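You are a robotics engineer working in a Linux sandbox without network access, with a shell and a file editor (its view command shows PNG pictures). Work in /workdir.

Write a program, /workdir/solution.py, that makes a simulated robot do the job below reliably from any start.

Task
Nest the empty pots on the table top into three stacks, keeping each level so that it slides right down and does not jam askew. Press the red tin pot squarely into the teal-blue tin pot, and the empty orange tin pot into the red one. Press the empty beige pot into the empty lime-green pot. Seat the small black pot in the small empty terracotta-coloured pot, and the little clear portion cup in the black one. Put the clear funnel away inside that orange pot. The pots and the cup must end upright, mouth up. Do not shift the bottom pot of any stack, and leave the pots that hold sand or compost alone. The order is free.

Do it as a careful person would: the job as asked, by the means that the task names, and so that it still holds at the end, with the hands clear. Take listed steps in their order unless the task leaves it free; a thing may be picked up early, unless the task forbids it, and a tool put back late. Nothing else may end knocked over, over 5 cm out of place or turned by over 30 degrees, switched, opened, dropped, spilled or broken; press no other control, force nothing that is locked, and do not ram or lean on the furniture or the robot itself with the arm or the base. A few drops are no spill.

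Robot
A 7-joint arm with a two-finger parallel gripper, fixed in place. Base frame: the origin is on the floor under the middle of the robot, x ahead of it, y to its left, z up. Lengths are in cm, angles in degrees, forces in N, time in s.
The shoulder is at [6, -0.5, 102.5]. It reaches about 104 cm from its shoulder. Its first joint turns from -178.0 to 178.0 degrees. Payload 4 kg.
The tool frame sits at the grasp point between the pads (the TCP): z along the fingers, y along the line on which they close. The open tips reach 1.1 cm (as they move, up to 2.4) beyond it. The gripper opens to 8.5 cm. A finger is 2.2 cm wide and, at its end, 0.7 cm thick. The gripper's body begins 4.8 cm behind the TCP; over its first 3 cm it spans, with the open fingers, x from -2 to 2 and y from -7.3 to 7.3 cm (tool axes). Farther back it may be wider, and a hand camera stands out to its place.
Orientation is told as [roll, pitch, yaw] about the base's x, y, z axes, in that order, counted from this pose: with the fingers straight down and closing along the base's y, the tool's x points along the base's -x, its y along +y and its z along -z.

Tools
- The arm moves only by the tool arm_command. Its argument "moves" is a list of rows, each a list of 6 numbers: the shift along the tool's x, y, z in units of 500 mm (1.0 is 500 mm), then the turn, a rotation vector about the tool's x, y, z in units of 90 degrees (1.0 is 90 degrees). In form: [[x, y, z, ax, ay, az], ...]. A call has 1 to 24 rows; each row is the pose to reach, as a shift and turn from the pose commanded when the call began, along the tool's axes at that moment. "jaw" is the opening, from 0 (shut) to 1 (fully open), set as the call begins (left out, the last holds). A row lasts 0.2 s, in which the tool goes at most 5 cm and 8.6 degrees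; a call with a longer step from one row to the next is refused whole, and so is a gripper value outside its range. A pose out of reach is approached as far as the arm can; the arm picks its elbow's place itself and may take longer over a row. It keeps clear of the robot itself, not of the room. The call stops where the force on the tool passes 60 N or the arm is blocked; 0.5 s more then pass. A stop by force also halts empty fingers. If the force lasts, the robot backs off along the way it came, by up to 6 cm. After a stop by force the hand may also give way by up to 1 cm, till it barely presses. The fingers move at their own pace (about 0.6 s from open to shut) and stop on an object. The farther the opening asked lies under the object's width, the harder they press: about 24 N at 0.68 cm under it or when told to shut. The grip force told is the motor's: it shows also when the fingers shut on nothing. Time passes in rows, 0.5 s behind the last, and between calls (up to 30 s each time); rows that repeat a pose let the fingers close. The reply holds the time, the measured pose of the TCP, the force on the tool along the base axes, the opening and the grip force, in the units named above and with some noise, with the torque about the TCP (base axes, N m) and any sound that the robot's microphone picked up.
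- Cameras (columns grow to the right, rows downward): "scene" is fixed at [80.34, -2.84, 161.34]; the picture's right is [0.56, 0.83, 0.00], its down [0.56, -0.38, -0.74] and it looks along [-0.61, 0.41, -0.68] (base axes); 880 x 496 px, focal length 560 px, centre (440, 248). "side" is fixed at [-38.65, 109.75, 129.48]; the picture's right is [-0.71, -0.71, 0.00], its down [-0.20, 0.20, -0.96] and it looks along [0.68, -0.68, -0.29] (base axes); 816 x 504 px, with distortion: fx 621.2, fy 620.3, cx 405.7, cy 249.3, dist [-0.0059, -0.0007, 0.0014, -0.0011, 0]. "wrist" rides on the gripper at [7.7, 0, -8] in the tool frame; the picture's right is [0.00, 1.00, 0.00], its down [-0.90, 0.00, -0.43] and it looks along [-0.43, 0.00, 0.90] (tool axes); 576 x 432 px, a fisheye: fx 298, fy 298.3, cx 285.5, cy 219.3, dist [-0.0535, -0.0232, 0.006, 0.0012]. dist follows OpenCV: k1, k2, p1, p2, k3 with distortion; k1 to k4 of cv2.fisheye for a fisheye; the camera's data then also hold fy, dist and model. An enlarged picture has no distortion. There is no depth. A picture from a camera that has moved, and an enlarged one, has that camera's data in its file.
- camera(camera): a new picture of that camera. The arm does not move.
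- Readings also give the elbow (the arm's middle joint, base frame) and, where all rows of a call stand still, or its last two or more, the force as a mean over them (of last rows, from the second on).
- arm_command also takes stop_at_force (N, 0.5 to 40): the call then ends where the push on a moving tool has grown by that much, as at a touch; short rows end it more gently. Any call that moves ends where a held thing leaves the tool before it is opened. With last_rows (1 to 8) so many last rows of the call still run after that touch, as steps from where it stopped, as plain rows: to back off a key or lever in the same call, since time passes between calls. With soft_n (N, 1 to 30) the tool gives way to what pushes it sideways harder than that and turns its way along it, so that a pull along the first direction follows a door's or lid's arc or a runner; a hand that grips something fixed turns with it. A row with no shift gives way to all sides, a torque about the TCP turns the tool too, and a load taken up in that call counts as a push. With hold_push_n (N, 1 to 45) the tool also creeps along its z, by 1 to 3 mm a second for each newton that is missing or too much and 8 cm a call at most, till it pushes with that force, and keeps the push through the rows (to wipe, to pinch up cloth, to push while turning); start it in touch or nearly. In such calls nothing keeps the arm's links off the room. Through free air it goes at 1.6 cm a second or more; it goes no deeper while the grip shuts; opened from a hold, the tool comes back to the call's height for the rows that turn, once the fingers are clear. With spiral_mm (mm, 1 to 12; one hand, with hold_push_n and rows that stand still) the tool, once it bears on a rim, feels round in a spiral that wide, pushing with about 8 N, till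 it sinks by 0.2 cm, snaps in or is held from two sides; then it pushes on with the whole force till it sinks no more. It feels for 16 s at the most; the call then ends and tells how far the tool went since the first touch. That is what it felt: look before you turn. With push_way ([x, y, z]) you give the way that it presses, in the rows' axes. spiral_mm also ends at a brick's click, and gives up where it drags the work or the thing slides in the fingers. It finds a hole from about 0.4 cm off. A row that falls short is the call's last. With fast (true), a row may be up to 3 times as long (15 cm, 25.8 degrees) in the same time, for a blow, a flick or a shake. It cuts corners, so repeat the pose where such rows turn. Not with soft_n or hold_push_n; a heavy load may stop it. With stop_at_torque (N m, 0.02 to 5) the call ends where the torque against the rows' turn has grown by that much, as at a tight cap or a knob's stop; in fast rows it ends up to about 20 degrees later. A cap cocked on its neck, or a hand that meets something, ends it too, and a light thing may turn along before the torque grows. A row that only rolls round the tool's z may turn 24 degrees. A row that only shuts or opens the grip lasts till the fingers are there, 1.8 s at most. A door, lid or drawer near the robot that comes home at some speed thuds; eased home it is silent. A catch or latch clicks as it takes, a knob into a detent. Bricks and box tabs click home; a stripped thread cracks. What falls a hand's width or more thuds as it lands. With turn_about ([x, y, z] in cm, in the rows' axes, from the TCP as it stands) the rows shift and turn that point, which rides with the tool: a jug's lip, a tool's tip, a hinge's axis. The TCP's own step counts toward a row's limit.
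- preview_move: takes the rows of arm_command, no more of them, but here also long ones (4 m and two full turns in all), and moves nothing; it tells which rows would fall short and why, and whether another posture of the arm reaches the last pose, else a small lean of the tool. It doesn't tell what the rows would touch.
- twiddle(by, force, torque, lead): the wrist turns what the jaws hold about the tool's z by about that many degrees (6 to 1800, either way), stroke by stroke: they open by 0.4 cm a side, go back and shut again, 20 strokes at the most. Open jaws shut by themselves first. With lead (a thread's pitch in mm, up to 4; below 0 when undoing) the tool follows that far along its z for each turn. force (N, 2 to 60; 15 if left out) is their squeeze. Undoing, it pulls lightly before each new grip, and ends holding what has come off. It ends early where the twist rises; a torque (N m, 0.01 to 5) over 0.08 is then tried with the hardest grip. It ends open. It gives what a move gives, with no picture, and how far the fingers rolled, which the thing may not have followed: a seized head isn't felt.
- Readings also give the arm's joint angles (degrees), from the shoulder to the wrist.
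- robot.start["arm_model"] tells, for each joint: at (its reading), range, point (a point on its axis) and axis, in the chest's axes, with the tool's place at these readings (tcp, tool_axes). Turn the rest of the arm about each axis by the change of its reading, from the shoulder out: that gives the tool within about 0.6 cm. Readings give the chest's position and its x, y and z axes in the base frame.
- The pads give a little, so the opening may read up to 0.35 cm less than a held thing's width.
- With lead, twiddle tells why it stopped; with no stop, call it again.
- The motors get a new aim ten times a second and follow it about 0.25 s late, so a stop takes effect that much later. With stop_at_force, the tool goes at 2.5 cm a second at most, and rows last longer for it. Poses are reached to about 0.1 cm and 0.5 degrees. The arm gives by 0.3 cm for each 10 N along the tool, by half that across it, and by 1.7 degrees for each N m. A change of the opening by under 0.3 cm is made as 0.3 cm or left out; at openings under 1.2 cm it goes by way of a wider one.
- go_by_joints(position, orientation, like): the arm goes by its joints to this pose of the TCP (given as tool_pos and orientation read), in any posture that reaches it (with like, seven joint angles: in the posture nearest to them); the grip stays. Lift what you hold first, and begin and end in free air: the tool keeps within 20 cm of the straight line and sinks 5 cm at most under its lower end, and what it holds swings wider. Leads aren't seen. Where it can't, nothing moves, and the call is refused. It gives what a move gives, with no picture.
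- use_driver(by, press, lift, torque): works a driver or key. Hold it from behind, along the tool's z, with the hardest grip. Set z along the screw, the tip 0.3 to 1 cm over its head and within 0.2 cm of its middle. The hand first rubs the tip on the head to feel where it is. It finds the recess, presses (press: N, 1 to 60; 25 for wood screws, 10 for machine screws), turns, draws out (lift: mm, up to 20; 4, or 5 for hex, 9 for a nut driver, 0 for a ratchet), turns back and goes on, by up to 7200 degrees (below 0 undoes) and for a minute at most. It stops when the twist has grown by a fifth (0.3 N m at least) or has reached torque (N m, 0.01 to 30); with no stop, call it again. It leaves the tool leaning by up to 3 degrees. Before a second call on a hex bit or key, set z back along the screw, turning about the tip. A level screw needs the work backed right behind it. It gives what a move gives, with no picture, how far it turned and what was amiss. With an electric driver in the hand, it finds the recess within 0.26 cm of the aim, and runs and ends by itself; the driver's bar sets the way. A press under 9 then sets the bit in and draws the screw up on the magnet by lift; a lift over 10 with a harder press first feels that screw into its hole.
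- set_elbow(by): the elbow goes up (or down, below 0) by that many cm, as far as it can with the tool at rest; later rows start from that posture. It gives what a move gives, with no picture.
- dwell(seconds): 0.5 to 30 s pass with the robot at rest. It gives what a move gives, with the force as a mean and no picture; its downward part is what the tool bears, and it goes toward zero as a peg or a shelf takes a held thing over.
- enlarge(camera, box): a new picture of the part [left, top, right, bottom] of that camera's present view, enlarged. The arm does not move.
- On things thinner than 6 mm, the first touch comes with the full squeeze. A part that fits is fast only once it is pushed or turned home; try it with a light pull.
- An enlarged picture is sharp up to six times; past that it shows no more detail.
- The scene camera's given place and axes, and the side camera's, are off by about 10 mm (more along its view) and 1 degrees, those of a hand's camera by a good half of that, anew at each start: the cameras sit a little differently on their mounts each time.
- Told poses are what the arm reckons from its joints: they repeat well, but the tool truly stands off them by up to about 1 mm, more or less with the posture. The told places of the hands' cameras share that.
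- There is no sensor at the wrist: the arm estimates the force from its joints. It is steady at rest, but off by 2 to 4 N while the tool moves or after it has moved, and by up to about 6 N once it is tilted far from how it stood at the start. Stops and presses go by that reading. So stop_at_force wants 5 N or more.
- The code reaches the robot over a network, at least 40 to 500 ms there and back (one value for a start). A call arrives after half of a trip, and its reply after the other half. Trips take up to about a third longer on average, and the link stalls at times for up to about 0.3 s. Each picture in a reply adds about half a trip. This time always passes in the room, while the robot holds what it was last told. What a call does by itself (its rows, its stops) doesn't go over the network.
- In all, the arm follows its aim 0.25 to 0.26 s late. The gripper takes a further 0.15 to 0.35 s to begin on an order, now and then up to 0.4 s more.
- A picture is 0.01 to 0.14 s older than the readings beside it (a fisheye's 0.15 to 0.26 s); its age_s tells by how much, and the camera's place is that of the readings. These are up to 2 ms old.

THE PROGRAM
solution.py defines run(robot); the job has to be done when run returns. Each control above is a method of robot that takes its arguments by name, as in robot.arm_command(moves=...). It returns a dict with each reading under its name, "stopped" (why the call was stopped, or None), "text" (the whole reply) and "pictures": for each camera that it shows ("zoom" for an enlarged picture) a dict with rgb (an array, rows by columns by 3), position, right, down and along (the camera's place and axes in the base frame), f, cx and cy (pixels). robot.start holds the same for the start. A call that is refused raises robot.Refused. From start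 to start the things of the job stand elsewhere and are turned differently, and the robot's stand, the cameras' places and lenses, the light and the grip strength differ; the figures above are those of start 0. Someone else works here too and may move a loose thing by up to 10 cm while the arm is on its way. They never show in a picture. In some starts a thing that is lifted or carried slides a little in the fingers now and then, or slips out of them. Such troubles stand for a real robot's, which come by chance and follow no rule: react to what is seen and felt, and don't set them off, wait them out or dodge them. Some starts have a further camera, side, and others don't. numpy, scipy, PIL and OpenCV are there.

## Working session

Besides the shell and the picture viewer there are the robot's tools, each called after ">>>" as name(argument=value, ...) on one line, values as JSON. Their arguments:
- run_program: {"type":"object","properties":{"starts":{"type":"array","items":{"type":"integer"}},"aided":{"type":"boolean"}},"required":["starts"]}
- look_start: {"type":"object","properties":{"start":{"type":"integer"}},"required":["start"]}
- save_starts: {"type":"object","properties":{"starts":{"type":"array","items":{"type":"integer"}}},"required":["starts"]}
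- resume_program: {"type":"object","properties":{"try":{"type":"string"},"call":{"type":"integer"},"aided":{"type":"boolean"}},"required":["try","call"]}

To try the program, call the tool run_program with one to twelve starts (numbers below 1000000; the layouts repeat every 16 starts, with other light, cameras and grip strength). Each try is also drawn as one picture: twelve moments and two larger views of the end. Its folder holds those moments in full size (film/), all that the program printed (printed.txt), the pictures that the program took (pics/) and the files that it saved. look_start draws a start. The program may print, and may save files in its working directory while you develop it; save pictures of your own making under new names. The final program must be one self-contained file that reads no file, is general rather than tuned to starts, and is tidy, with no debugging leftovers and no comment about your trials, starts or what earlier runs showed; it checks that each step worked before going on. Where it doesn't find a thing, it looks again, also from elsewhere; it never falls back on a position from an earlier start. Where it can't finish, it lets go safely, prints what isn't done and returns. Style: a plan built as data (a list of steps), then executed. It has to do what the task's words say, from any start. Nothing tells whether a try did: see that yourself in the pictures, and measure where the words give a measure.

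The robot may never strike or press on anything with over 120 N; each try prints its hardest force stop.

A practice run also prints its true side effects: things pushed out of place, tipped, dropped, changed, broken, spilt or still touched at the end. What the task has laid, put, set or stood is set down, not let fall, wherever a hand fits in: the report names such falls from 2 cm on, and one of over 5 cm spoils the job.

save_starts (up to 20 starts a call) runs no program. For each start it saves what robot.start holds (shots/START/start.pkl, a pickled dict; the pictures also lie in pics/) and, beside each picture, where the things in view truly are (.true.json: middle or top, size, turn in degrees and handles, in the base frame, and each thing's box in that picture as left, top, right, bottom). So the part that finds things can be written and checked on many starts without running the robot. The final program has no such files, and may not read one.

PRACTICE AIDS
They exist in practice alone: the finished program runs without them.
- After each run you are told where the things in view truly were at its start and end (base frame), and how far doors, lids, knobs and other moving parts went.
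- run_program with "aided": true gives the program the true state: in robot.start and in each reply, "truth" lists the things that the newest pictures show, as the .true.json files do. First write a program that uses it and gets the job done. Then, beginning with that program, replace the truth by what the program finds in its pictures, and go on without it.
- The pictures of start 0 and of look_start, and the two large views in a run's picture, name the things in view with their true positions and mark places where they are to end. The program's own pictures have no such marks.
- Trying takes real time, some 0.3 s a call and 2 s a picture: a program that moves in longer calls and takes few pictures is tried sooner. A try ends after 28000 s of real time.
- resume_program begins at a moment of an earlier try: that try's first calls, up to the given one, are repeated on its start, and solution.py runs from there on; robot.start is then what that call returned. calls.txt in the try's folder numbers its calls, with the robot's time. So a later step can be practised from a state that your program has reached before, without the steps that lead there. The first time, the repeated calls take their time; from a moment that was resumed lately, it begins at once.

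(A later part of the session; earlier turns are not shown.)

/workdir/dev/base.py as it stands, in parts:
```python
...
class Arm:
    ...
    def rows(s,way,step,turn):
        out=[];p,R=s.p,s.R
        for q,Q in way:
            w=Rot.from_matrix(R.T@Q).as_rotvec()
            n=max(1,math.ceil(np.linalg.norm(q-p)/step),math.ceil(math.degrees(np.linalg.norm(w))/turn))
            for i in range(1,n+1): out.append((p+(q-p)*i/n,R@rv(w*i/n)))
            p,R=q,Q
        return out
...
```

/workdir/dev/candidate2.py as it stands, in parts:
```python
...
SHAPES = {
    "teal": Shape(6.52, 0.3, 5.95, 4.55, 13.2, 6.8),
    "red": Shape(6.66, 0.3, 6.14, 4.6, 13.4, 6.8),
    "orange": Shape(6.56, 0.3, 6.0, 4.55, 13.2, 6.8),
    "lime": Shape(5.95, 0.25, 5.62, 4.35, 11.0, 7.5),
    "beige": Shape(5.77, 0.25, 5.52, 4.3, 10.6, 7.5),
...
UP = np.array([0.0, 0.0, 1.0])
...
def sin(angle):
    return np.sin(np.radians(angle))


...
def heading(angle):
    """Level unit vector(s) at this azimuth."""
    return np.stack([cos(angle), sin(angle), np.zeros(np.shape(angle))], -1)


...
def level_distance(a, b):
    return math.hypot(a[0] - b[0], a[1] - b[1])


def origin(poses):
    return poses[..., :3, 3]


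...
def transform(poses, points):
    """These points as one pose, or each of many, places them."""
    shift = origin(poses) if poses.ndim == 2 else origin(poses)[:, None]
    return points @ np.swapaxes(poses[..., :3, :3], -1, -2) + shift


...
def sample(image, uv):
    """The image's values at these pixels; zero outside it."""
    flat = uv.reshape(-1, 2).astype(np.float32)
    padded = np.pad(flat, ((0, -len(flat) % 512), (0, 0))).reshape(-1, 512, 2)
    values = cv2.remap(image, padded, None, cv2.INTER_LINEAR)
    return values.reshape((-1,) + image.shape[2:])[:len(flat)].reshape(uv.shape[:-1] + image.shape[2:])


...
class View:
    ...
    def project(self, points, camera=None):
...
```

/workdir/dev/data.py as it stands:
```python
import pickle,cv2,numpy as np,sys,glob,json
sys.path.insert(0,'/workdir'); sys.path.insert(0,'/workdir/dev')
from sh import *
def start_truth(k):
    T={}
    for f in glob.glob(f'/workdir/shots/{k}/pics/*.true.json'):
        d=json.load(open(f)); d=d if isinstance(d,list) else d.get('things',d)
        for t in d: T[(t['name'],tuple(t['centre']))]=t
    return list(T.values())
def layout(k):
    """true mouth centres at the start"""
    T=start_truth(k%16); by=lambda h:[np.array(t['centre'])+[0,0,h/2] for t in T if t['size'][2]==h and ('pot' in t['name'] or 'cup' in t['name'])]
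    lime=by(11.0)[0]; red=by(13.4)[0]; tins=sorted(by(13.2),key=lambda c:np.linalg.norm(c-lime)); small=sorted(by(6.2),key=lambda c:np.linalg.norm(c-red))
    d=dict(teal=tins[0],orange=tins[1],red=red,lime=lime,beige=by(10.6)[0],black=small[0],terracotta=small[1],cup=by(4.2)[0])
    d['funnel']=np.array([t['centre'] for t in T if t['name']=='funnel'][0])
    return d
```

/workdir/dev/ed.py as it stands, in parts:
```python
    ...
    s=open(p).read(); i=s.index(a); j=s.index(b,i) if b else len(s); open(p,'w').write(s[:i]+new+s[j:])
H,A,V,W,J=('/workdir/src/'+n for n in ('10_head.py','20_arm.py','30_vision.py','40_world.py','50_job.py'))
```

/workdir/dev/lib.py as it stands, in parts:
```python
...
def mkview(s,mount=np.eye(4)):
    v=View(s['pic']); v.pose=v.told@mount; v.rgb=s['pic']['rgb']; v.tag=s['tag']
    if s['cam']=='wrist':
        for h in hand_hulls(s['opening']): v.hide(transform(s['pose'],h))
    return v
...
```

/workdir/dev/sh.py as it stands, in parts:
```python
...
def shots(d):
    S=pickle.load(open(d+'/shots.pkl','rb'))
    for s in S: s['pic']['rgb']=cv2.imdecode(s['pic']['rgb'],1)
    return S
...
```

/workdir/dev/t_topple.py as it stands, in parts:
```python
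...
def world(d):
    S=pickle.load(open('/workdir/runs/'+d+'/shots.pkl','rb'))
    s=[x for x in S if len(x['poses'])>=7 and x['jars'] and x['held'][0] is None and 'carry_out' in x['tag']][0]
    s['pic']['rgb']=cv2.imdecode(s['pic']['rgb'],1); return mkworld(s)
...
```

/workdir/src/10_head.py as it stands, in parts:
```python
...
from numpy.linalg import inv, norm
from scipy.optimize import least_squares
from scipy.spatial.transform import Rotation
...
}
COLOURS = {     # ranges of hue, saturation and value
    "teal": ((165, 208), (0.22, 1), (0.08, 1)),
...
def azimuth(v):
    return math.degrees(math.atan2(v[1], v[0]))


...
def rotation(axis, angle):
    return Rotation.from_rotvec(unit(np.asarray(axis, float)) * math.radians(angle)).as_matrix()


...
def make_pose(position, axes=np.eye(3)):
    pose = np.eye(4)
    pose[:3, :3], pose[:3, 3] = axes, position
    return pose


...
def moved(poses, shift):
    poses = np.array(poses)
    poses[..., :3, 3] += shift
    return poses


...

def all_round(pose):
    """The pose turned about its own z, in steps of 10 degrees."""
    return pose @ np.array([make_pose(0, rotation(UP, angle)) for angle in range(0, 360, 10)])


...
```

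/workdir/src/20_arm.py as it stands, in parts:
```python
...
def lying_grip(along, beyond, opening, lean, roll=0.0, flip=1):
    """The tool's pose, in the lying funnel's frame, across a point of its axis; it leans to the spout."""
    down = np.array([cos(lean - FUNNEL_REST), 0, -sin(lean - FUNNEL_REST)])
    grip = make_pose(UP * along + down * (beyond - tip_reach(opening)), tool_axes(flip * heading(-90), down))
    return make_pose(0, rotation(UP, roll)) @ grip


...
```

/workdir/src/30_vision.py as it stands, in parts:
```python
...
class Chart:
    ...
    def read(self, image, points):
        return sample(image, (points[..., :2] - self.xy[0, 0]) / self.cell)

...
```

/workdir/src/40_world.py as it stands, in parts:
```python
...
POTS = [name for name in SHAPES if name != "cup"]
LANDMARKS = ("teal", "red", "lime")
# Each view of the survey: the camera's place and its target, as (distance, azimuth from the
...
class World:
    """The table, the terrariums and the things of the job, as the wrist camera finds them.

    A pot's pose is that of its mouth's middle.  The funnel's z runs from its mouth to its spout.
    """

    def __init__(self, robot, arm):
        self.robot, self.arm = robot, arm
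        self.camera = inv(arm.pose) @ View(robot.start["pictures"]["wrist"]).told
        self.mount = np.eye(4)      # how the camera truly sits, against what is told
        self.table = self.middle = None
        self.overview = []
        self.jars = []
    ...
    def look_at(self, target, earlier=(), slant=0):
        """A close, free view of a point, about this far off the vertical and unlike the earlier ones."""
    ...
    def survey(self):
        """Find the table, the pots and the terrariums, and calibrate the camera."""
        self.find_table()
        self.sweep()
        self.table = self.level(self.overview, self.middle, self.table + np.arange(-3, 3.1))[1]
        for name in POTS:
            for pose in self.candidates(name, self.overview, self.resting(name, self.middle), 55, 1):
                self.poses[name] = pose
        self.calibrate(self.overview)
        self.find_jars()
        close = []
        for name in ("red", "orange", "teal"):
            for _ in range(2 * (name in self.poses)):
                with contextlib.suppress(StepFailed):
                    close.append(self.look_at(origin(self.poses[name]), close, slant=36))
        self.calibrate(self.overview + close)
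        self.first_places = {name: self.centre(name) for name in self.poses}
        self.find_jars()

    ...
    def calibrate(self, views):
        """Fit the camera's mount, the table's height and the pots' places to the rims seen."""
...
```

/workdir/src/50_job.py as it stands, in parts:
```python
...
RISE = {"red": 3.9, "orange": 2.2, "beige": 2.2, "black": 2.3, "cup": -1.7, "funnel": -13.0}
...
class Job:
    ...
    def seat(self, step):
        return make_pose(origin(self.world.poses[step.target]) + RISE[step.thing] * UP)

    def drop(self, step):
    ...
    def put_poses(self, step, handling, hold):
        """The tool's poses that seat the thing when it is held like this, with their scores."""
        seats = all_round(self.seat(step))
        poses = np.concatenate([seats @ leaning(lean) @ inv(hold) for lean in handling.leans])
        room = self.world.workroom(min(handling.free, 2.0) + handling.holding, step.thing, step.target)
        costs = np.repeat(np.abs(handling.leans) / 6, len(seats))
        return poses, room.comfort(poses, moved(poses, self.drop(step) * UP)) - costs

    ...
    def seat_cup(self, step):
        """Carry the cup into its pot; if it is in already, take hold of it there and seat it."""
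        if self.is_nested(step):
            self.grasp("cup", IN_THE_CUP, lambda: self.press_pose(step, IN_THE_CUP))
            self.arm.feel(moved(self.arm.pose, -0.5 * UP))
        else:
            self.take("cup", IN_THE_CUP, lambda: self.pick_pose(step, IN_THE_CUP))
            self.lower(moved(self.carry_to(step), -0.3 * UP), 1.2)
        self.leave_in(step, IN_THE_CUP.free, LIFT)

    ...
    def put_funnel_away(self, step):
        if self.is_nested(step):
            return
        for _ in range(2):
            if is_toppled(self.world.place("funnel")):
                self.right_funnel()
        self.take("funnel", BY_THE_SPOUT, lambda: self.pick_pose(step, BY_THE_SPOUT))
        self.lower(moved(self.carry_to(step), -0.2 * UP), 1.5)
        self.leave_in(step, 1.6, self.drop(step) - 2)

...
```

```bash
cd /workdir && cat > dev/t_seam.py <<'E'
from lib import *
import pickle
KIND={'teal':('tin',13.2),'red':('tin',13.4),'orange':('tin',13.2),'lime':('fibre',11.0),'beige':('fibre',10.6),'terracotta':('spare',6.2),'black':('spare',6.2)}
def load(run):
    S=pickle.load(open(f'/workdir/runs/{run}/shots.pkl','rb'))
    for s in S:
        if s['pic']['rgb'].ndim<3: s['pic']['rgb']=cv2.imdecode(s['pic']['rgb'],1)
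    return S
def truth(s,name,pose):
    c=transform(pose,-UP*SHAPES[name].height/2)
    return min([t for t in s['truth'] if t['name'].startswith(KIND[name][0]) and t['size'][2]==KIND[name][1]],key=lambda t:norm(t['centre']-c))
def unwrap(v,name,pose,yaw):
    sh=SHAPES[name]; d=np.linspace(0,sh.height,50)[:,None,None]; a=np.arange(0,360,.75)+yaw
    P=origin(pose)+heading(a)[None]*(sh.wall-.1-d*np.tan(np.radians(sh.taper)))-UP*d
    return sample(v.rgb,v.project(P))
if __name__=='__main__':
  cols=[]
  for run in sys.argv[1:]:
    S=load(run); rows=[]
    for name,tag in (('red','hover_over:red'),('orange','hover_over:orange'),('beige','hover_over:beige'),('black','hover_over:black'),('teal','sees_target:red'),('red','sees_target:orange'),('lime','sees_target:beige'),('terracotta','sees_target:black')):
        i=[i for i,s in enumerate(S) if s['tag'].endswith(tag)][0]; s=S[i]; pose=S[i+1]['poses'][name]
        v=mkview(s,s['mount']); rows.append(unwrap(v,name,pose,truth(s,name,pose)['yaw']+90))
    for name in ('red','orange','teal'):
        k={'red':12,'orange':14,'teal':16}[name]
        for s in S[k:k+2]:
            v=mkview(s,S[18]['mount']); pose=S[18]['poses'][name]; rows.append(unwrap(v,name,pose,truth(s,name,pose)['yaw']+90))
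    cols.append(np.vstack([np.pad(r,((0,4),(0,6),(0,0))) for r in rows]))
  cv2.imwrite('/workdir/v/seam.png',cv2.resize(np.hstack(cols)[...,::-1],None,fx=1.3,fy=1.3))
E
cd dev && python3 t_seam.py 056_start88 056_start90 056_start92
```

```text
(no output)
```

View /workdir/v/seam.png

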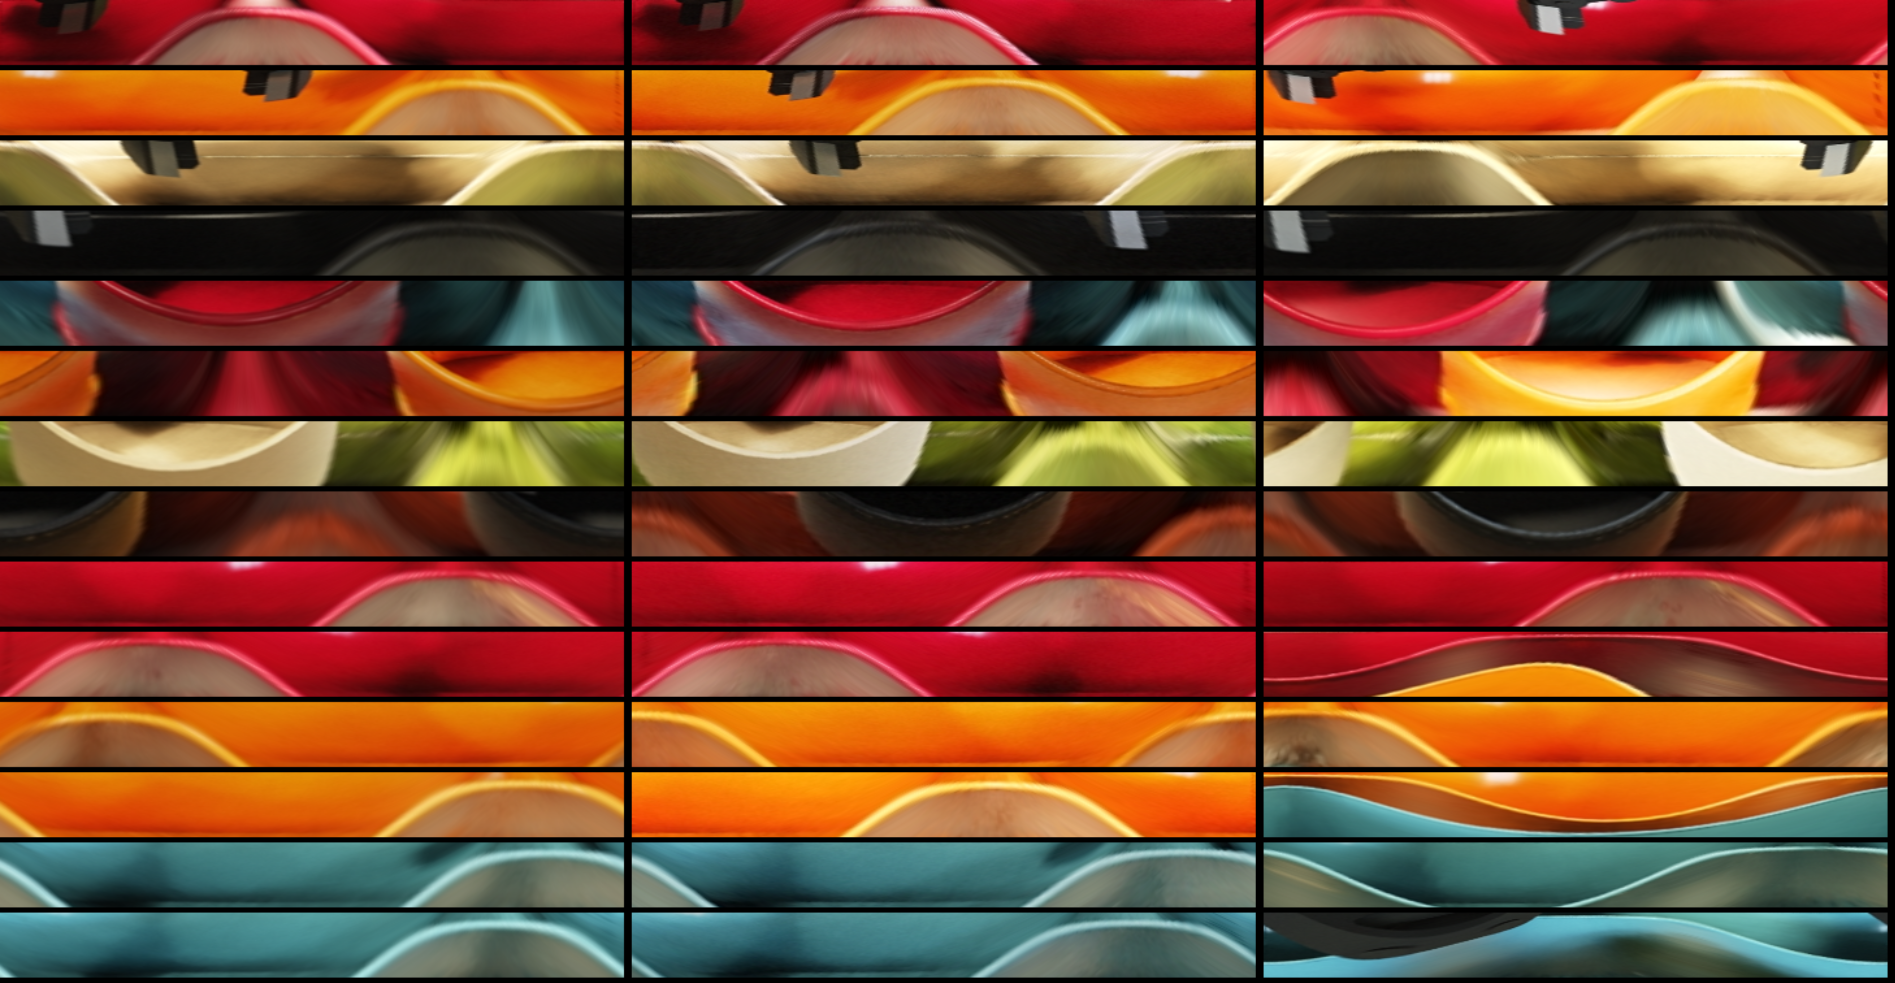

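```bash
cd /workdir/dev && cat > t_seam2.py <<'E'
from t_seam import *
def prof(v,name,pose):
    sh=SHAPES[name]; d=np.linspace(1.0,sh.height-1.5,40)[:,None,None]; a=np.arange(0,360,.5)
    def pts(a): return transform(pose,(heading(a)[None]*(sh.wall-.1-d*np.tan(np.radians(sh.taper)))-UP*d).reshape(-1,3)).reshape(40,-1,3)
    L=v.lab[...,0].copy(); P=pts(a); uv=v.project(P)
    ray=v.eye-P; t=(pose[2,3]-P[...,2])/ray[...,2]; vis=(norm((P+ray*t[...,None])[...,:2]-pose[:2,3],axis=-1)<sh.wall-.5)*(sample(v.clear,uv)>.99)
    c=sample(L,uv); l,r=(sample(L,v.project(pts(a+k))) for k in (-2.5,2.5))
    resp=np.clip(np.minimum(l,r)-c,-.0,2)
    return (resp*vis).sum(0),vis.sum(0)
for run in sorted(glob.glob('/workdir/runs/056*')+glob.glob('/workdir/runs/047*')):
    run=run.split('/')[-1]; S=load(run); out=[]
    for name in ('red','orange'):
        i=[i for i,s in enumerate(S) if s['tag'].endswith('hover_over:'+name)][0]
        for use in ([i],[i,i+1],list(range(3,18)),list(range(3,18))+[i,i+1]):
            pose=S[i+1]['poses'][name]; yaw=truth(S[i],name,pose)['yaw']
            R=[prof(mkview(S[k],S[i]['mount']),name,pose) for k in use]
            p=sum(r[0] for r in R)/(sum(r[1] for r in R)+20); k=p.argmax()
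            q=p.copy(); q[np.abs((np.arange(720)-k+360)%720-360)<12]=0
            out.append(f"{(k/2-yaw)%360:5.0f}({p[k]/q.max():.1f})")
        out.append('|')
    print(run,*out)
E
python3 t_seam2.py
```

```text
047_start82   132(1.3)   132(1.3)    92(1.4)    92(1.5) |    90(1.6)    90(1.6)    90(2.1)    90(2.2) |
047_start83    90(2.3)    90(1.6)    90(4.0)    90(3.7) |   130(1.0)   117(1.0)    87(1.8)    87(1.9) |
047_start84    96(2.0)    96(4.2)    87(2.1)    87(1.6) |    90(10.6)    91(12.2)    90(8.7)    90(11.0) |
047_start85   336(1.1)   335(1.2)    91(3.6)    91(3.3) |    89(4.4)    89(5.4)    87(3.2)    88(2.6) |
047_start86   250(1.4)   226(1.1)    91(1.8)    91(1.8) |    86(1.4)    86(2.1)    92(4.1)    92(3.3) |
047_start87    90(2.5)    90(1.8)    84(1.2)    91(1.0) |    92(7.2)    92(6.5)    92(3.0)    92(3.4) |
056_start88    90(1.7)    90(1.3)    90(3.7)    90(3.4) |    86(11.1)    86(13.7)    86(3.3)    86(6.4) |
056_start89    91(2.2)    91(1.7)    86(2.0)    86(1.9) |   293(1.1)   290(1.3)    87(9.6)    87(7.4) |
056_start90    90(1.7)    90(1.4)    90(2.0)    90(2.3) |    88(7.9)    88(8.8)    92(3.0)    88(3.4) |
056_start91    91(2.6)    91(1.8)    90(3.4)    90(3.3) |   281(1.1)   281(1.0)    90(13.2)    90(13.9) |
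056_start92   334(1.4)   334(1.4)    91(8.0)    91(8.4) |    84(3.1)    84(4.1)    92(3.3)    92(2.7) |
056_start93    90(2.1)    91(2.0)    91(2.5)    91(2.9) |   205(1.0)   191(1.1)    92(1.5)    92(1.5) |
```

```bash
cd /workdir/dev && cat > t_seam3.py <<'E'
from t_seam import *
from scipy.ndimage import gaussian_filter1d
def seam(views,name,pose,step=0.5,gap=5,sig=2.0,mode=0):
    shape, angles = SHAPES[name], np.arange(0, 360, step)
    depths = np.linspace(1.0, shape.height - 1.5, 40)[:, None, None]
    wall = origin(pose) + heading(angles) * (shape.wall - 0.1 - depths * sin(shape.taper)) - depths * UP
    dark = seen = 0
    for view in views:
        uv, rays = view.project(wall), view.eye - wall
        at_mouth = wall + rays * depths / rays[..., 2:] - origin(pose)
        visible = (norm(at_mouth, axis=2) < shape.wall - 0.5) * sample(view.clear, uv)
        light = sample(view.lab, uv)[..., 0]
        if mode==0: r=np.clip(np.minimum(np.roll(light, gap, 1), np.roll(light, -gap, 1)) - light, 0, 2)
        elif mode==1: r=np.clip((np.roll(light, gap, 1)+ np.roll(light, -gap, 1))/2 - light, -2, 2)
        else: r=np.clip(np.minimum(np.roll(light, gap, 1), np.roll(light, -gap, 1)) - light, 0, 1)
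        dark, seen = dark + (r * visible).sum(0), seen + visible.sum(0)
    p=gaussian_filter1d(dark/(seen+20),sig/step,mode='wrap')
    return angles[p.argmax()]
V=[(0.5,5,2.0,0),(0.5,5,3,0),(0.5,5,2.0,1),(0.5,8,2,0),(0.5,5,2.5,2),(1,3,2,0),(1,4,2,0),(1,5,1.5,0),(1,6,1,0),(1,5,1,1)]
E=[]
for run in sorted(glob.glob('/workdir/runs/056*')+glob.glob('/workdir/runs/047*')+glob.glob('/workdir/runs/03[679]*')):
    run=run.split('/')[-1]
    try: S=load(run); i=[i for i,s in enumerate(S) if s['tag'].startswith('carry_out')][0]; assert i>12
    except Exception: continue
    views=[mkview(s,S[i]['mount']) for s in S[:i] if not s['tag'].startswith('find_table')]
    for name in ('red','orange'):
        pose=S[i]['poses'][name]; s=[s for s in S[:i] if s['truth'] and any(t['name'].startswith('tin') and level_distance(t['centre'],origin(pose))<2 for t in s['truth'])]
        if not s: continue
        yaw=truth(s[-1],name,pose)['yaw']; t=time.time()
        E.append([(seam(views,name,pose,*v)-yaw+90)%360-180 for v in V]); print(run,name,np.array(E[-1]).round(0),round((time.time()-t)/len(V),2))
E=np.array(E); print('bad',(abs(E)>6).sum(0),'sd',np.nanstd(np.where(abs(E)>6,np.nan,E),0),'mean',np.nanmean(np.where(abs(E)>6,np.nan,E),0),len(E))
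E
python3 t_seam3.py | tail -45
```

```text
037_start75 red [2. 2. 2. 2. 2. 2. 2. 2. 2. 3.] 0.04
037_start75 orange [-1. -1. -1. -1. -1. -1. -1. -1. -1. -1.] 0.04
037_start77 red [   2.    2. -106.    2.    2.    2.    2.    1.    2. -106.] 0.04
037_start77 orange [ -2.  -2. 126.  -2.  -2.  -2.  -2.  -2.  -3. 126.] 0.04
037_start78 red [   2.    2. -107.    2.    2.    3.    2.    3.    3. -107.] 0.03
037_start78 orange [2. 2. 2. 3. 2. 2. 3. 3. 3. 2.] 0.03
037_start79 red [  -4.   -2. -106.   -4.   -3.   -4.   -3.   -4.   -3. -107.] 0.03
037_start79 orange [-2. -2. -2. -2. -2. -2. -2. -2. -2. -2.] 0.03
037_start80 red [2. 2. 3. 2. 2. 2. 3. 3. 3. 3.] 0.03
037_start80 orange [0. 0. 2. 0. 0. 0. 0. 1. 1. 0.] 0.03
037_start81 red [   2.    2. -122.    2.    2.    2.    2.    2.    2. -121.] 0.03
037_start81 orange [1. 1. 1. 1. 0. 1. 1. 1. 1. 1.] 0.03
047_start82 red [   2.    2. -108.    2.    2.    2.    2.    2.    2. -109.] 0.03
047_start82 orange [2. 2. 4. 2. 2. 2. 3. 3. 3. 4.] 0.03
047_start83 red [   2.    2. -107.    2.    2.    2.    2.    2.    2. -107.] 0.03
047_start83 orange [ -2.  -2.  -4.  -3.  -2.  -3.  -3.  -3.  -3. 104.] 0.03
047_start84 red [  -2.   -1.   -2.    2.    2.   -2.    2.    3.    3. -106.] 0.03
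047_start84 orange [1. 2. 1. 2. 2. 1. 1. 1. 1. 1.] 0.03
047_start85 red [2. 1. 2. 2. 2. 2. 2. 2. 2. 2.] 0.03
047_start85 orange [-3. -2. -4. -3. -2. -3. -3. -3. -3. -3.] 0.03
047_start86 red [   1.    1. -108.    1.    1.    1.    1.    1.    1. -108.] 0.03
047_start86 orange [  2.   2. 146.   2.   2.   2.   2.   3.   3.   2.] 0.03
047_start87 red [   2.    1. -104.    2.    2.    2.    2.   -4.   -5. -105.] 0.04
047_start87 orange [  2.   3. -80.   3.   3.   3.   3.   3.   3.   4.] 0.03
056_start88 red [3. 3. 4. 4. 3. 3. 3. 3. 3. 4.] 0.04
056_start88 orange [-2. -2. -2. -2. -2. -2. -2. -2. -3. -2.] 0.04
056_start89 red [  -2.   -1. -123.   -2.   -1.   -2.   -2.   -2.   -2. -123.] 0.04
056_start89 orange [-2. -1. -2. -2. -1. -2. -2. -2. -2. -1.] 0.04
056_start90 red [   2.    1. -106.    1.    2.    1.    1.    1.    1. -106.] 0.03
056_start90 orange [0. 0. 0. 0. 0. 0. 0. 0. 0. 0.] 0.04
056_start91 red [-0. -0. -0. -0.  0. -1. -1. -1. -1.  0.] 0.03
056_start91 orange [-0. -0. -0.  0. -0.  0.  0.  0.  0.  0.] 0.04
056_start92 red [2. 1. 2. 2. 2. 2. 2. 2. 2. 1.] 0.04
056_start92 orange [ 0.  0. -0.  0.  0.  0.  0.  0. -1.  0.] 0.04
056_start93 red [   0.    0. -108.    0.    0.    1.    1.    1.    1. -108.] 0.03
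056_start93 orange [  1.   0. 124.   0.   0.   1.   0.   0.   0. -90.] 0.04
bad [ 0  0 15  0  0  0  0  0  0 15] sd [1.83 1.53 2.29 1.88 1.67 1.93 1.91 2.15 2.27 2.01] mean [0.44 0.53 0.19 0.71 0.74 0.42 0.58 0.47 0.42 0.86] 36
```

```bash
cd /workdir && cat dev/ed.py && cp -r src dev/src_candidate2 && python3 - <<'E'
import sys; sys.path.insert(0,'/workdir/dev')
def sub(f,a,b):
    f='/workdir/src/'+f; s=open(f).read(); assert s.count(a)==1,(f,a,s.count(a)); open(f,'w').write(s.replace(a,b))
H,A,V,W,J='10_head.py','20_arm.py','30_vision.py','40_world.py','50_job.py'
sub(H,"from scipy.optimize import","from scipy.ndimage import gaussian_filter1d\nfrom scipy.optimize import")
sub(H,"COLOURS = {","FLATS = 14      # round a pot's wall; it nests deepest with these in line with its target's\nCOLOURS = {")
sub(H,'''def all_round(pose):
    """The pose turned about its own z, in steps of 10 degrees."""
    return pose @ np.array([make_pose(0, rotation(UP, angle)) for angle in range(0, 360, 10)])
''','''def turning(angle):
    """A turn about z, as a pose."""
    return make_pose(0, rotation(UP, angle))


def all_round(pose, count=36):
    """The pose turned about its own z, in even steps."""
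    return pose @ np.array([turning(360 * k / count) for k in range(count)])
''')
sub(A,"    return make_pose(0, rotation(UP, roll)) @ grip","    return turning(roll) @ grip")
s=open('/workdir/src/'+V).read()
s+='''

def seam_azimuth(views, name, pose):
    """Where the thin, dark seam runs down the inside of an upright tin pot."""
    shape, angles = SHAPES[name], np.arange(0, 360, 0.5)
    depths = np.linspace(1.0, shape.height - 1.5, 40)[:, None, None]
    wall = origin(pose) + heading(angles) * (shape.wall - 0.1 - depths * sin(shape.taper)) - depths * UP
    dark = seen = 0
    for view in views:
        uv, rays = view.project(wall), view.eye - wall
        through_mouth = norm(wall + rays * depths / rays[..., 2:] - origin(pose), axis=2) < shape.wall - 0.5
        visible, light = through_mouth * sample(view.clear, uv), sample(view.lab, uv)[..., 0]
        beside = np.minimum(np.roll(light, 5, 1), np.roll(light, -5, 1))
        dark, seen = dark + (np.clip(beside - light, 0, 2) * visible).sum(0), seen + visible.sum(0)
    return angles[gaussian_filter1d(dark / (seen + 20), 6, mode="wrap").argmax()]
'''
open('/workdir/src/'+V,'w').write(s)
sub(W,'LANDMARKS = (','TINS = ("red", "orange", "teal")\nLANDMARKS = (')
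sub(W,'''    A pot's pose is that of its mouth's middle.  The funnel's z runs from its mouth to its spout.
''','''    A pot's pose is that of its mouth's middle, and a tin pot's x points to its seam.  The funnel's z
    runs from its mouth to its spout.
''')
sub(W,'''        close = []
        for name in ("red", "orange", "teal"):
            for _ in range(2 * (name in self.poses)):
                with contextlib.suppress(StepFailed):
                    close.append(self.look_at(origin(self.poses[name]), close, slant=36))
        self.calibrate(self.overview + close)
''','''        tins, close = [name for name in TINS if name in self.poses], []
        for name, _ in itertools.product(tins, range(2)):
            with contextlib.suppress(StepFailed):
                close.append(self.look_at(origin(self.poses[name]), close, slant=36))
        self.calibrate(self.overview + close)
        for name in tins:
            seam = seam_azimuth(self.overview + close, name, self.poses[name])
            self.poses[name] = self.poses[name] @ turning(seam)
''')
sub(J,'''        return make_pose(origin(self.world.poses[step.target]) + RISE[step.thing] * UP)
''','''        """The thing's pose when it is right down in its target, and turned like it."""
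        target = self.world.poses[step.target]
        return moved(turning(azimuth(target[:3, 0])), origin(target) + RISE[step.thing] * UP)
''')
sub(J,'''        seats = all_round(self.seat(step))
''','''        seats = all_round(self.seat(step), 3 * FLATS)
''')
sub(J,'''        costs = np.repeat(np.abs(handling.leans) / 6, len(seats))
''','''        out_of_line = np.tile((0, 2, 2), FLATS) * (step.thing in POTS)
        costs = np.add.outer(np.abs(handling.leans) / 6, out_of_line).ravel()
''')
sub(J,"-0.3 * UP), 1.2)","-0.3 * UP), 2.0)")
sub(J,"-0.2 * UP), 1.5)","-0.2 * UP), 2.7)")
E
cat >> dev/wrap.py <<'E'
E
grep -n "^def run" -A14 dev/wrap.py; awk 'length>110' src/*.py; ./build.sh dev; cat dev/sum.sh
```

```text
def sub(p,*pairs):
    s=open(p).read()
    for a,b in zip(pairs[::2],pairs[1::2]):
        assert a in s,(p,a); s=s.replace(a,b)
    open(p,'w').write(s)
def between(p,a,b,new):
    s=open(p).read(); i=s.index(a); j=s.index(b,i) if b else len(s); open(p,'w').write(s[:i]+new+s[j:])
H,A,V,W,J=('/workdir/src/'+n for n in ('10_head.py','20_arm.py','30_vision.py','40_world.py','50_job.py'))
80:def run(robot):
81-    try: _run(Spy(robot))
82-    except Exception: log(traceback.format_exc()); print(traceback.format_exc()[-300:])
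83-    pickle.dump(SHOTS,open('shots.pkl','wb'))
1877 solution.py
#!/bin/bash
# short digest of a run
for d in /workdir/runs/$1*; do echo "### $(basename $d)"; grep "RECOVER\|Traceback\|Error\|thud\|NOROUTE\|SHORT\|False\|leaves\|left the" $d/log.txt | cut -c1-150 | sed 's/<run_path>.StepFailed://; s/  */ /g' | head -${2:-12}; done
```

>>> run_program(starts=[94,95,96,97,98,99], aided=true)

```text
start 94: the program ran to its end; ended at 604 s after 307 calls; force stops 0; side effects: none; picture: runs/062_start94/film.png
truly, at the start (base frame, cm): tin plant pot middle [51.0, 34.8, 91.7], turned -25.0 degrees; tin plant pot middle [29.7, 29.7, 91.6], turned 135.0 degrees; tin plant pot middle [42.7, 11.9, 91.6], turned -113.0 degrees; fibre plant pot middle [49.9, 51.1, 90.3], turned 135.0 degrees; fibre plant pot middle [35.4, 45.3, 90.5], turned 135.0 degrees; spare nursery pot middle [65.1, 32.5, 88.1], turned 135.0 degrees; spare nursery pot middle [18.4, 63.6, 88.1], turned 135.0 degrees; portion cup middle [11.3, 58.0, 87.1], turned 135.0 degrees; funnel middle [24.4, 51.2, 86.6], turned 100.0 degrees; planting stick middle [28.9, 15.6, 85.2], turned 99.0 degrees; cork stopper middle [21.3, 15.6, 87.2], turned -175.0 degrees; cork stopper middle [10.8, 24.4, 87.2], turned 135.0 degrees
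truly, at the end (base frame, cm): tin plant pot middle [29.4, 29.7, 95.4], turned -73.0 degrees; tin plant pot middle [29.5, 29.7, 91.6], turned 135.0 degrees; tin plant pot middle [29.4, 29.7, 97.7], turned -101.0 degrees; fibre plant pot middle [35.5, 45.2, 92.6], turned -149.0 degrees; fibre plant pot middle [35.5, 45.2, 90.5], turned 135.0 degrees; spare nursery pot middle [18.3, 63.7, 90.4], turned 155.0 degrees; spare nursery pot middle [18.3, 63.7, 88.1], turned 134.0 degrees; portion cup middle [18.2, 63.6, 89.8], turned -71.0 degrees; funnel middle [29.4, 30.0, 95.5], turned -35.0 degrees; cork stopper middle [21.3, 15.6, 87.2], turned -175.0 degrees; planting stick middle [28.9, 15.6, 85.2], turned 99.0 degrees; pebble middle [16.0, 41.7, 90.9], turned -57.0 degrees; cork stopper middle [10.8, 24.4, 87.2], turned 135.0 degrees; terrarium middle [7.9, 41.9, 98.5], turned 135.0 degrees; pebble middle [6.9, 44.4, 91.0], turned -176.0 degrees; pebble middle [21.3, 50.1, 85.9], turned 173.0 degrees
All steps are done.

start 95: the program ran to its end; ended at 554 s after 296 calls; force stops 0; side effects: none; picture: runs/062_start95/film.png
truly, at the start (base frame, cm): tin plant pot middle [60.7, -1.4, 91.7], turned -70.0 degrees; tin plant pot middle [42.0, 10.0, 91.6], turned 90.0 degrees; tin plant pot middle [39.3, -10.3, 91.6], turned 105.0 degrees; fibre plant pot middle [71.4, 10.9, 90.3], turned 90.0 degrees; fibre plant pot middle [57.0, 17.0, 90.5], turned 90.0 degrees; spare nursery pot middle [64.1, -15.9, 88.1], turned 98.0 degrees; spare nursery pot middle [58.0, 42.0, 88.1], turned 90.0 degrees; portion cup middle [49.0, 43.0, 87.1], turned 90.0 degrees; funnel middle [53.5, 28.9, 86.6], turned 55.0 degrees; cork stopper middle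 [26.1, 6.0, 87.2], turned 140.0 degrees; planting stick middle [31.4, 0.6, 85.2], turned 54.0 degrees; pebble middle [40.8, 28.2, 90.9], turned -102.0 degrees; cork stopper middle [24.9, 19.6, 87.2], turned 90.0 degrees; terrarium middle [35.2, 34.1, 98.5], turned 90.0 degrees; pebble middle [36.3, 36.6, 91.0], turned 139.0 degrees; pebble middle [50.4, 30.4, 85.9], turned 128.0 degrees
truly, at the end (base frame, cm): tin plant pot middle [42.2, 10.2, 95.4], turned -72.0 degrees; tin plant pot middle [42.2, 10.2, 91.6], turned 89.0 degrees; tin plant pot middle [42.2, 10.2, 98.2], turned 116.0 degrees; fibre plant pot middle [56.9, 17.0, 92.5], turned 140.0 degrees; fibre plant pot middle [56.9, 17.0, 90.5], turned 89.0 degrees; spare nursery pot middle [58.0, 41.9, 90.3], turned 174.0 degrees; spare nursery pot middle [58.0, 41.9, 88.1], turned 91.0 degrees; portion cup middle [57.9, 41.9, 89.7], turned -112.0 degrees; funnel middle [42.3, 10.2, 96.0], turned -88.0 degrees; pebble middle [40.8, 28.2, 90.9], turned -102.0 degrees; terrarium middle [35.2, 34.1, 98.5], turned 90.0 degrees; cork stopper middle [26.1, 6.0, 87.2], turned 140.0 degrees; cork stopper middle [24.9, 19.6, 87.2], turned 90.0 degrees; pebble middle [36.3, 36.6, 91.0], turned 139.0 degrees; planting stick middle [31.4, 0.6, 85.2], turned 54.0 degrees; pebble middle [50.4, 30.4, 85.9], turned 128.0 degrees
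All steps are done.

start 96: the program ran to its end; ended at 735 s after 323 calls; force stops 0; side effects: none; picture: runs/062_start96/film.png
truly, at the start (base frame, cm): tin plant pot middle [47.5, 45.4, 91.7], turned -25.0 degrees; tin plant pot middle [26.2, 40.3, 91.6], turned 135.0 degrees; tin plant pot middle [37.5, 22.7, 91.6], turned 44.0 degrees; fibre plant pot middle [46.4, 61.7, 90.3], turned 135.0 degrees; fibre plant pot middle [31.8, 55.9, 90.5], turned 135.0 degrees; spare nursery pot middle [61.5, 43.1, 88.1], turned 135.0 degrees; spare nursery pot middle [11.6, 76.2, 88.1], turned -43.0 degrees; portion cup middle [7.8, 68.6, 87.1], turned 135.0 degrees; funnel middle [20.9, 61.8, 86.6], turned 100.0 degrees; terrarium middle [4.3, 52.5, 98.5], turned 135.0 degrees; cork stopper middle [7.3, 35.0, 87.2], turned 135.0 degrees; pebble middle [3.3, 55.1, 91.0], turned -176.0 degrees; pebble middle [12.5, 52.3, 90.9], turned -57.0 degrees; cork stopper middle [17.8, 26.2, 87.2], turned -175.0 degrees; pebble middle [17.7, 60.7, 85.9], turned 173.0 degrees; planting stick middle [25.3, 26.2, 85.2], turned 99.0 degrees
truly, at the end (base frame, cm): tin plant pot middle [26.0, 40.6, 95.4], turned -68.0 degrees; tin plant pot middle [26.0, 40.5, 91.6], turned 136.0 degrees; tin plant pot middle [26.0, 40.6, 97.7], turned -43.0 degrees; fibre plant pot middle [31.8, 55.8, 92.6], turned 57.0 degrees; fibre plant pot middle [31.8, 55.8, 90.5], turned 134.0 degrees; spare nursery pot middle [11.2, 76.5, 90.5], turned -169.0 degrees; spare nursery pot middle [11.2, 76.5, 88.1], turned -40.0 degrees; portion cup middle [11.3, 76.6, 89.9], turned 48.0 degrees; funnel middle [26.1, 40.5, 95.5], turned -46.0 degrees; cork stopper middle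 [17.8, 26.2, 87.2], turned -175.0 degrees; cork stopper middle [7.3, 35.0, 87.2], turned 135.0 degrees; pebble middle [12.5, 52.3, 90.9], turned -57.0 degrees; planting stick middle [25.3, 26.2, 85.2], turned 99.0 degrees; terrarium middle [4.3, 52.5, 98.5], turned 135.0 degrees; pebble middle [3.3, 55.1, 91.0], turned -176.0 degrees; pebble middle [17.7, 60.7, 85.9], turned 173.0 degrees
All steps are done.

start 97: the program ran to its end; ended at 655 s after 305 calls; force stops 0; side effects: none; picture: runs/062_start97/film.png
truly, at the start (base frame, cm): tin plant pot middle [47.5, 38.4, 91.7], turned -25.0 degrees; tin plant pot middle [26.2, 33.2, 91.6], turned 135.0 degrees; tin plant pot middle [37.2, 21.2, 91.6], turned -132.0 degrees; fibre plant pot middle [46.4, 54.7, 90.3], turned 135.0 degrees; fibre plant pot middle [31.8, 48.8, 90.5], turned 135.0 degrees; spare nursery pot middle [61.9, 32.0, 88.1], turned -69.0 degrees; spare nursery pot middle [14.8, 67.2, 88.1], turned 135.0 degrees; portion cup middle [7.8, 61.5, 87.1], turned 135.0 degrees; funnel middle [20.9, 54.7, 86.6], turned 100.0 degrees; pebble middle [12.5, 45.2, 90.9], turned -57.0 degrees; terrarium middle [4.3, 45.4, 98.5], turned 135.0 degrees; cork stopper middle [7.3, 27.9, 87.2], turned 135.0 degrees; cork stopper middle [17.8, 19.1, 87.2], turned -175.0 degrees; pebble middle [3.3, 48.0, 91.0], turned -176.0 degrees; planting stick middle [25.3, 19.1, 85.2], turned 99.0 degrees; pebble middle [17.7, 53.6, 85.9], turned 173.0 degrees
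truly, at the end (base frame, cm): tin plant pot middle [26.0, 33.4, 95.4], turned -69.0 degrees; tin plant pot middle [26.0, 33.4, 91.6], turned 135.0 degrees; tin plant pot middle [26.0, 33.4, 97.8], turned -99.0 degrees; fibre plant pot middle [31.8, 48.7, 92.5], turned 58.0 degrees; fibre plant pot middle [31.8, 48.7, 90.5], turned 136.0 degrees; spare nursery pot middle [14.8, 67.4, 90.2], turned -17.0 degrees; spare nursery pot middle [14.8, 67.4, 88.1], turned 134.0 degrees; portion cup middle [15.0, 67.5, 89.6], turned -37.0 degrees; funnel middle [26.0, 33.5, 95.6], turned -71.0 degrees; cork stopper middle [17.8, 19.1, 87.2], turned -175.0 degrees; planting stick middle [25.3, 19.1, 85.2], turned 99.0 degrees; pebble middle [12.5, 45.2, 90.9], turned -57.0 degrees; cork stopper middle [7.3, 27.9, 87.2], turned 135.0 degrees; terrarium middle [4.3, 45.4, 98.5], turned 135.0 degrees; pebble middle [3.3, 48.0, 91.0], turned -176.0 degrees; pebble middle [17.7, 53.6, 85.9], turned 173.0 degrees
All steps are done.

start 98: the program ran to its end; ended at 616 s after 307 calls; force stops 0; side effects: none; picture: runs/062_start98/film.png
truly, at the start (base frame, cm): tin plant pot middle [47.5, 38.4, 91.7], turned -25.0 degrees; tin plant pot middle [26.2, 33.2, 91.6], turned 135.0 degrees; tin plant pot middle [41.5, 16.6, 91.6], turned -85.0 degrees; fibre plant pot middle [46.4, 54.7, 90.3], turned 135.0 degrees; fibre plant pot middle [31.8, 48.8, 90.5], turned 135.0 degrees; spare nursery pot middle [61.5, 36.1, 88.1], turned 135.0 degrees; spare nursery pot middle [12.6, 69.9, 88.1], turned 116.0 degrees; portion cup middle [7.8, 61.5, 87.1], turned 135.0 degrees; funnel middle [20.9, 54.7, 86.6], turned 100.0 degrees; terrarium middle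 [4.3, 45.4, 98.5], turned 135.0 degrees; pebble middle [12.5, 45.2, 90.9], turned -57.0 degrees; pebble middle [3.3, 48.0, 91.0], turned -176.0 degrees; cork stopper middle [7.3, 27.9, 87.2], turned 135.0 degrees; cork stopper middle [17.8, 19.1, 87.2], turned -175.0 degrees; pebble middle [17.7, 53.6, 85.9], turned 173.0 degrees; planting stick middle [25.3, 19.1, 85.2], turned 99.0 degrees
truly, at the end (base frame, cm): tin plant pot middle [26.1, 33.4, 95.4], turned -72.0 degrees; tin plant pot middle [26.2, 33.4, 91.6], turned 134.0 degrees; tin plant pot middle [26.1, 33.4, 97.7], turned -75.0 degrees; fibre plant pot middle [31.8, 48.8, 92.6], turned 62.0 degrees; fibre plant pot middle [31.8, 48.7, 90.5], turned 138.0 degrees; spare nursery pot middle [12.5, 69.9, 90.3], turned -154.0 degrees; spare nursery pot middle [12.5, 69.9, 88.1], turned 116.0 degrees; portion cup middle [12.6, 69.9, 89.7], turned -20.0 degrees; funnel middle [26.1, 33.4, 95.5], turned -64.0 degrees; pebble middle [12.5, 45.2, 90.9], turned -57.0 degrees; cork stopper middle [17.8, 19.1, 87.2], turned -175.0 degrees; cork stopper middle [7.3, 27.9, 87.2], turned 135.0 degrees; terrarium middle [4.3, 45.4, 98.5], turned 135.0 degrees; pebble middle [3.3, 48.0, 91.0], turned -176.0 degrees; planting stick middle [25.3, 19.1, 85.2], turned 99.0 degrees; pebble middle [17.7, 53.6, 85.9], turned 173.0 degrees
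All steps are done.

start 99: the program ran to its end; ended at 651 s after 310 calls; force stops 0; side effects: none; picture: runs/062_start99/film.png
truly, at the start (base frame, cm): tin plant pot middle [47.5, 38.4, 91.7], turned -25.0 degrees; tin plant pot middle [26.2, 33.2, 91.6], turned 135.0 degrees; tin plant pot middle [40.2, 21.8, 91.6], turned 127.0 degrees; fibre plant pot middle [46.4, 54.7, 90.3], turned 135.0 degrees; fibre plant pot middle [31.8, 48.8, 90.5], turned 135.0 degrees; spare nursery pot middle [61.5, 36.1, 88.1], turned 135.0 degrees; spare nursery pot middle [14.8, 67.2, 88.1], turned 135.0 degrees; portion cup middle [7.8, 61.5, 87.1], turned 135.0 degrees; funnel middle [20.9, 54.7, 86.6], turned 100.0 degrees; planting stick middle [25.3, 19.1, 85.2], turned 99.0 degrees; cork stopper middle [17.8, 19.1, 87.2], turned -175.0 degrees
truly, at the end (base frame, cm): tin plant pot middle [25.8, 33.6, 95.4], turned -70.0 degrees; tin plant pot middle [25.8, 33.6, 91.6], turned 135.0 degrees; tin plant pot middle [25.8, 33.6, 98.1], turned 142.0 degrees; fibre plant pot middle [31.6, 48.8, 92.5], turned 33.0 degrees; fibre plant pot middle [31.6, 48.8, 90.5], turned 136.0 degrees; spare nursery pot middle [14.7, 67.4, 90.2], turned 162.0 degrees; spare nursery pot middle [14.7, 67.4, 88.1], turned 134.0 degrees; portion cup middle [14.7, 67.5, 89.6], turned -35.0 degrees; funnel middle [25.7, 33.8, 95.8], turned 108.0 degrees; cork stopper middle [17.8, 19.1, 87.2], turned -175.0 degrees; planting stick middle [25.3, 19.1, 85.2], turned 99.0 degrees; pebble middle [12.5, 45.2, 90.9], turned -57.0 degrees; cork stopper middle [7.3, 27.9, 87.2], turned 135.0 degrees; terrarium middle [4.3, 45.4, 98.5], turned 135.0 degrees; pebble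 middle [3.3, 48.0, 91.0], turned -176.0 degrees; pebble middle [17.7, 53.6, 85.9], turned 173.0 degrees
All steps are done.
```

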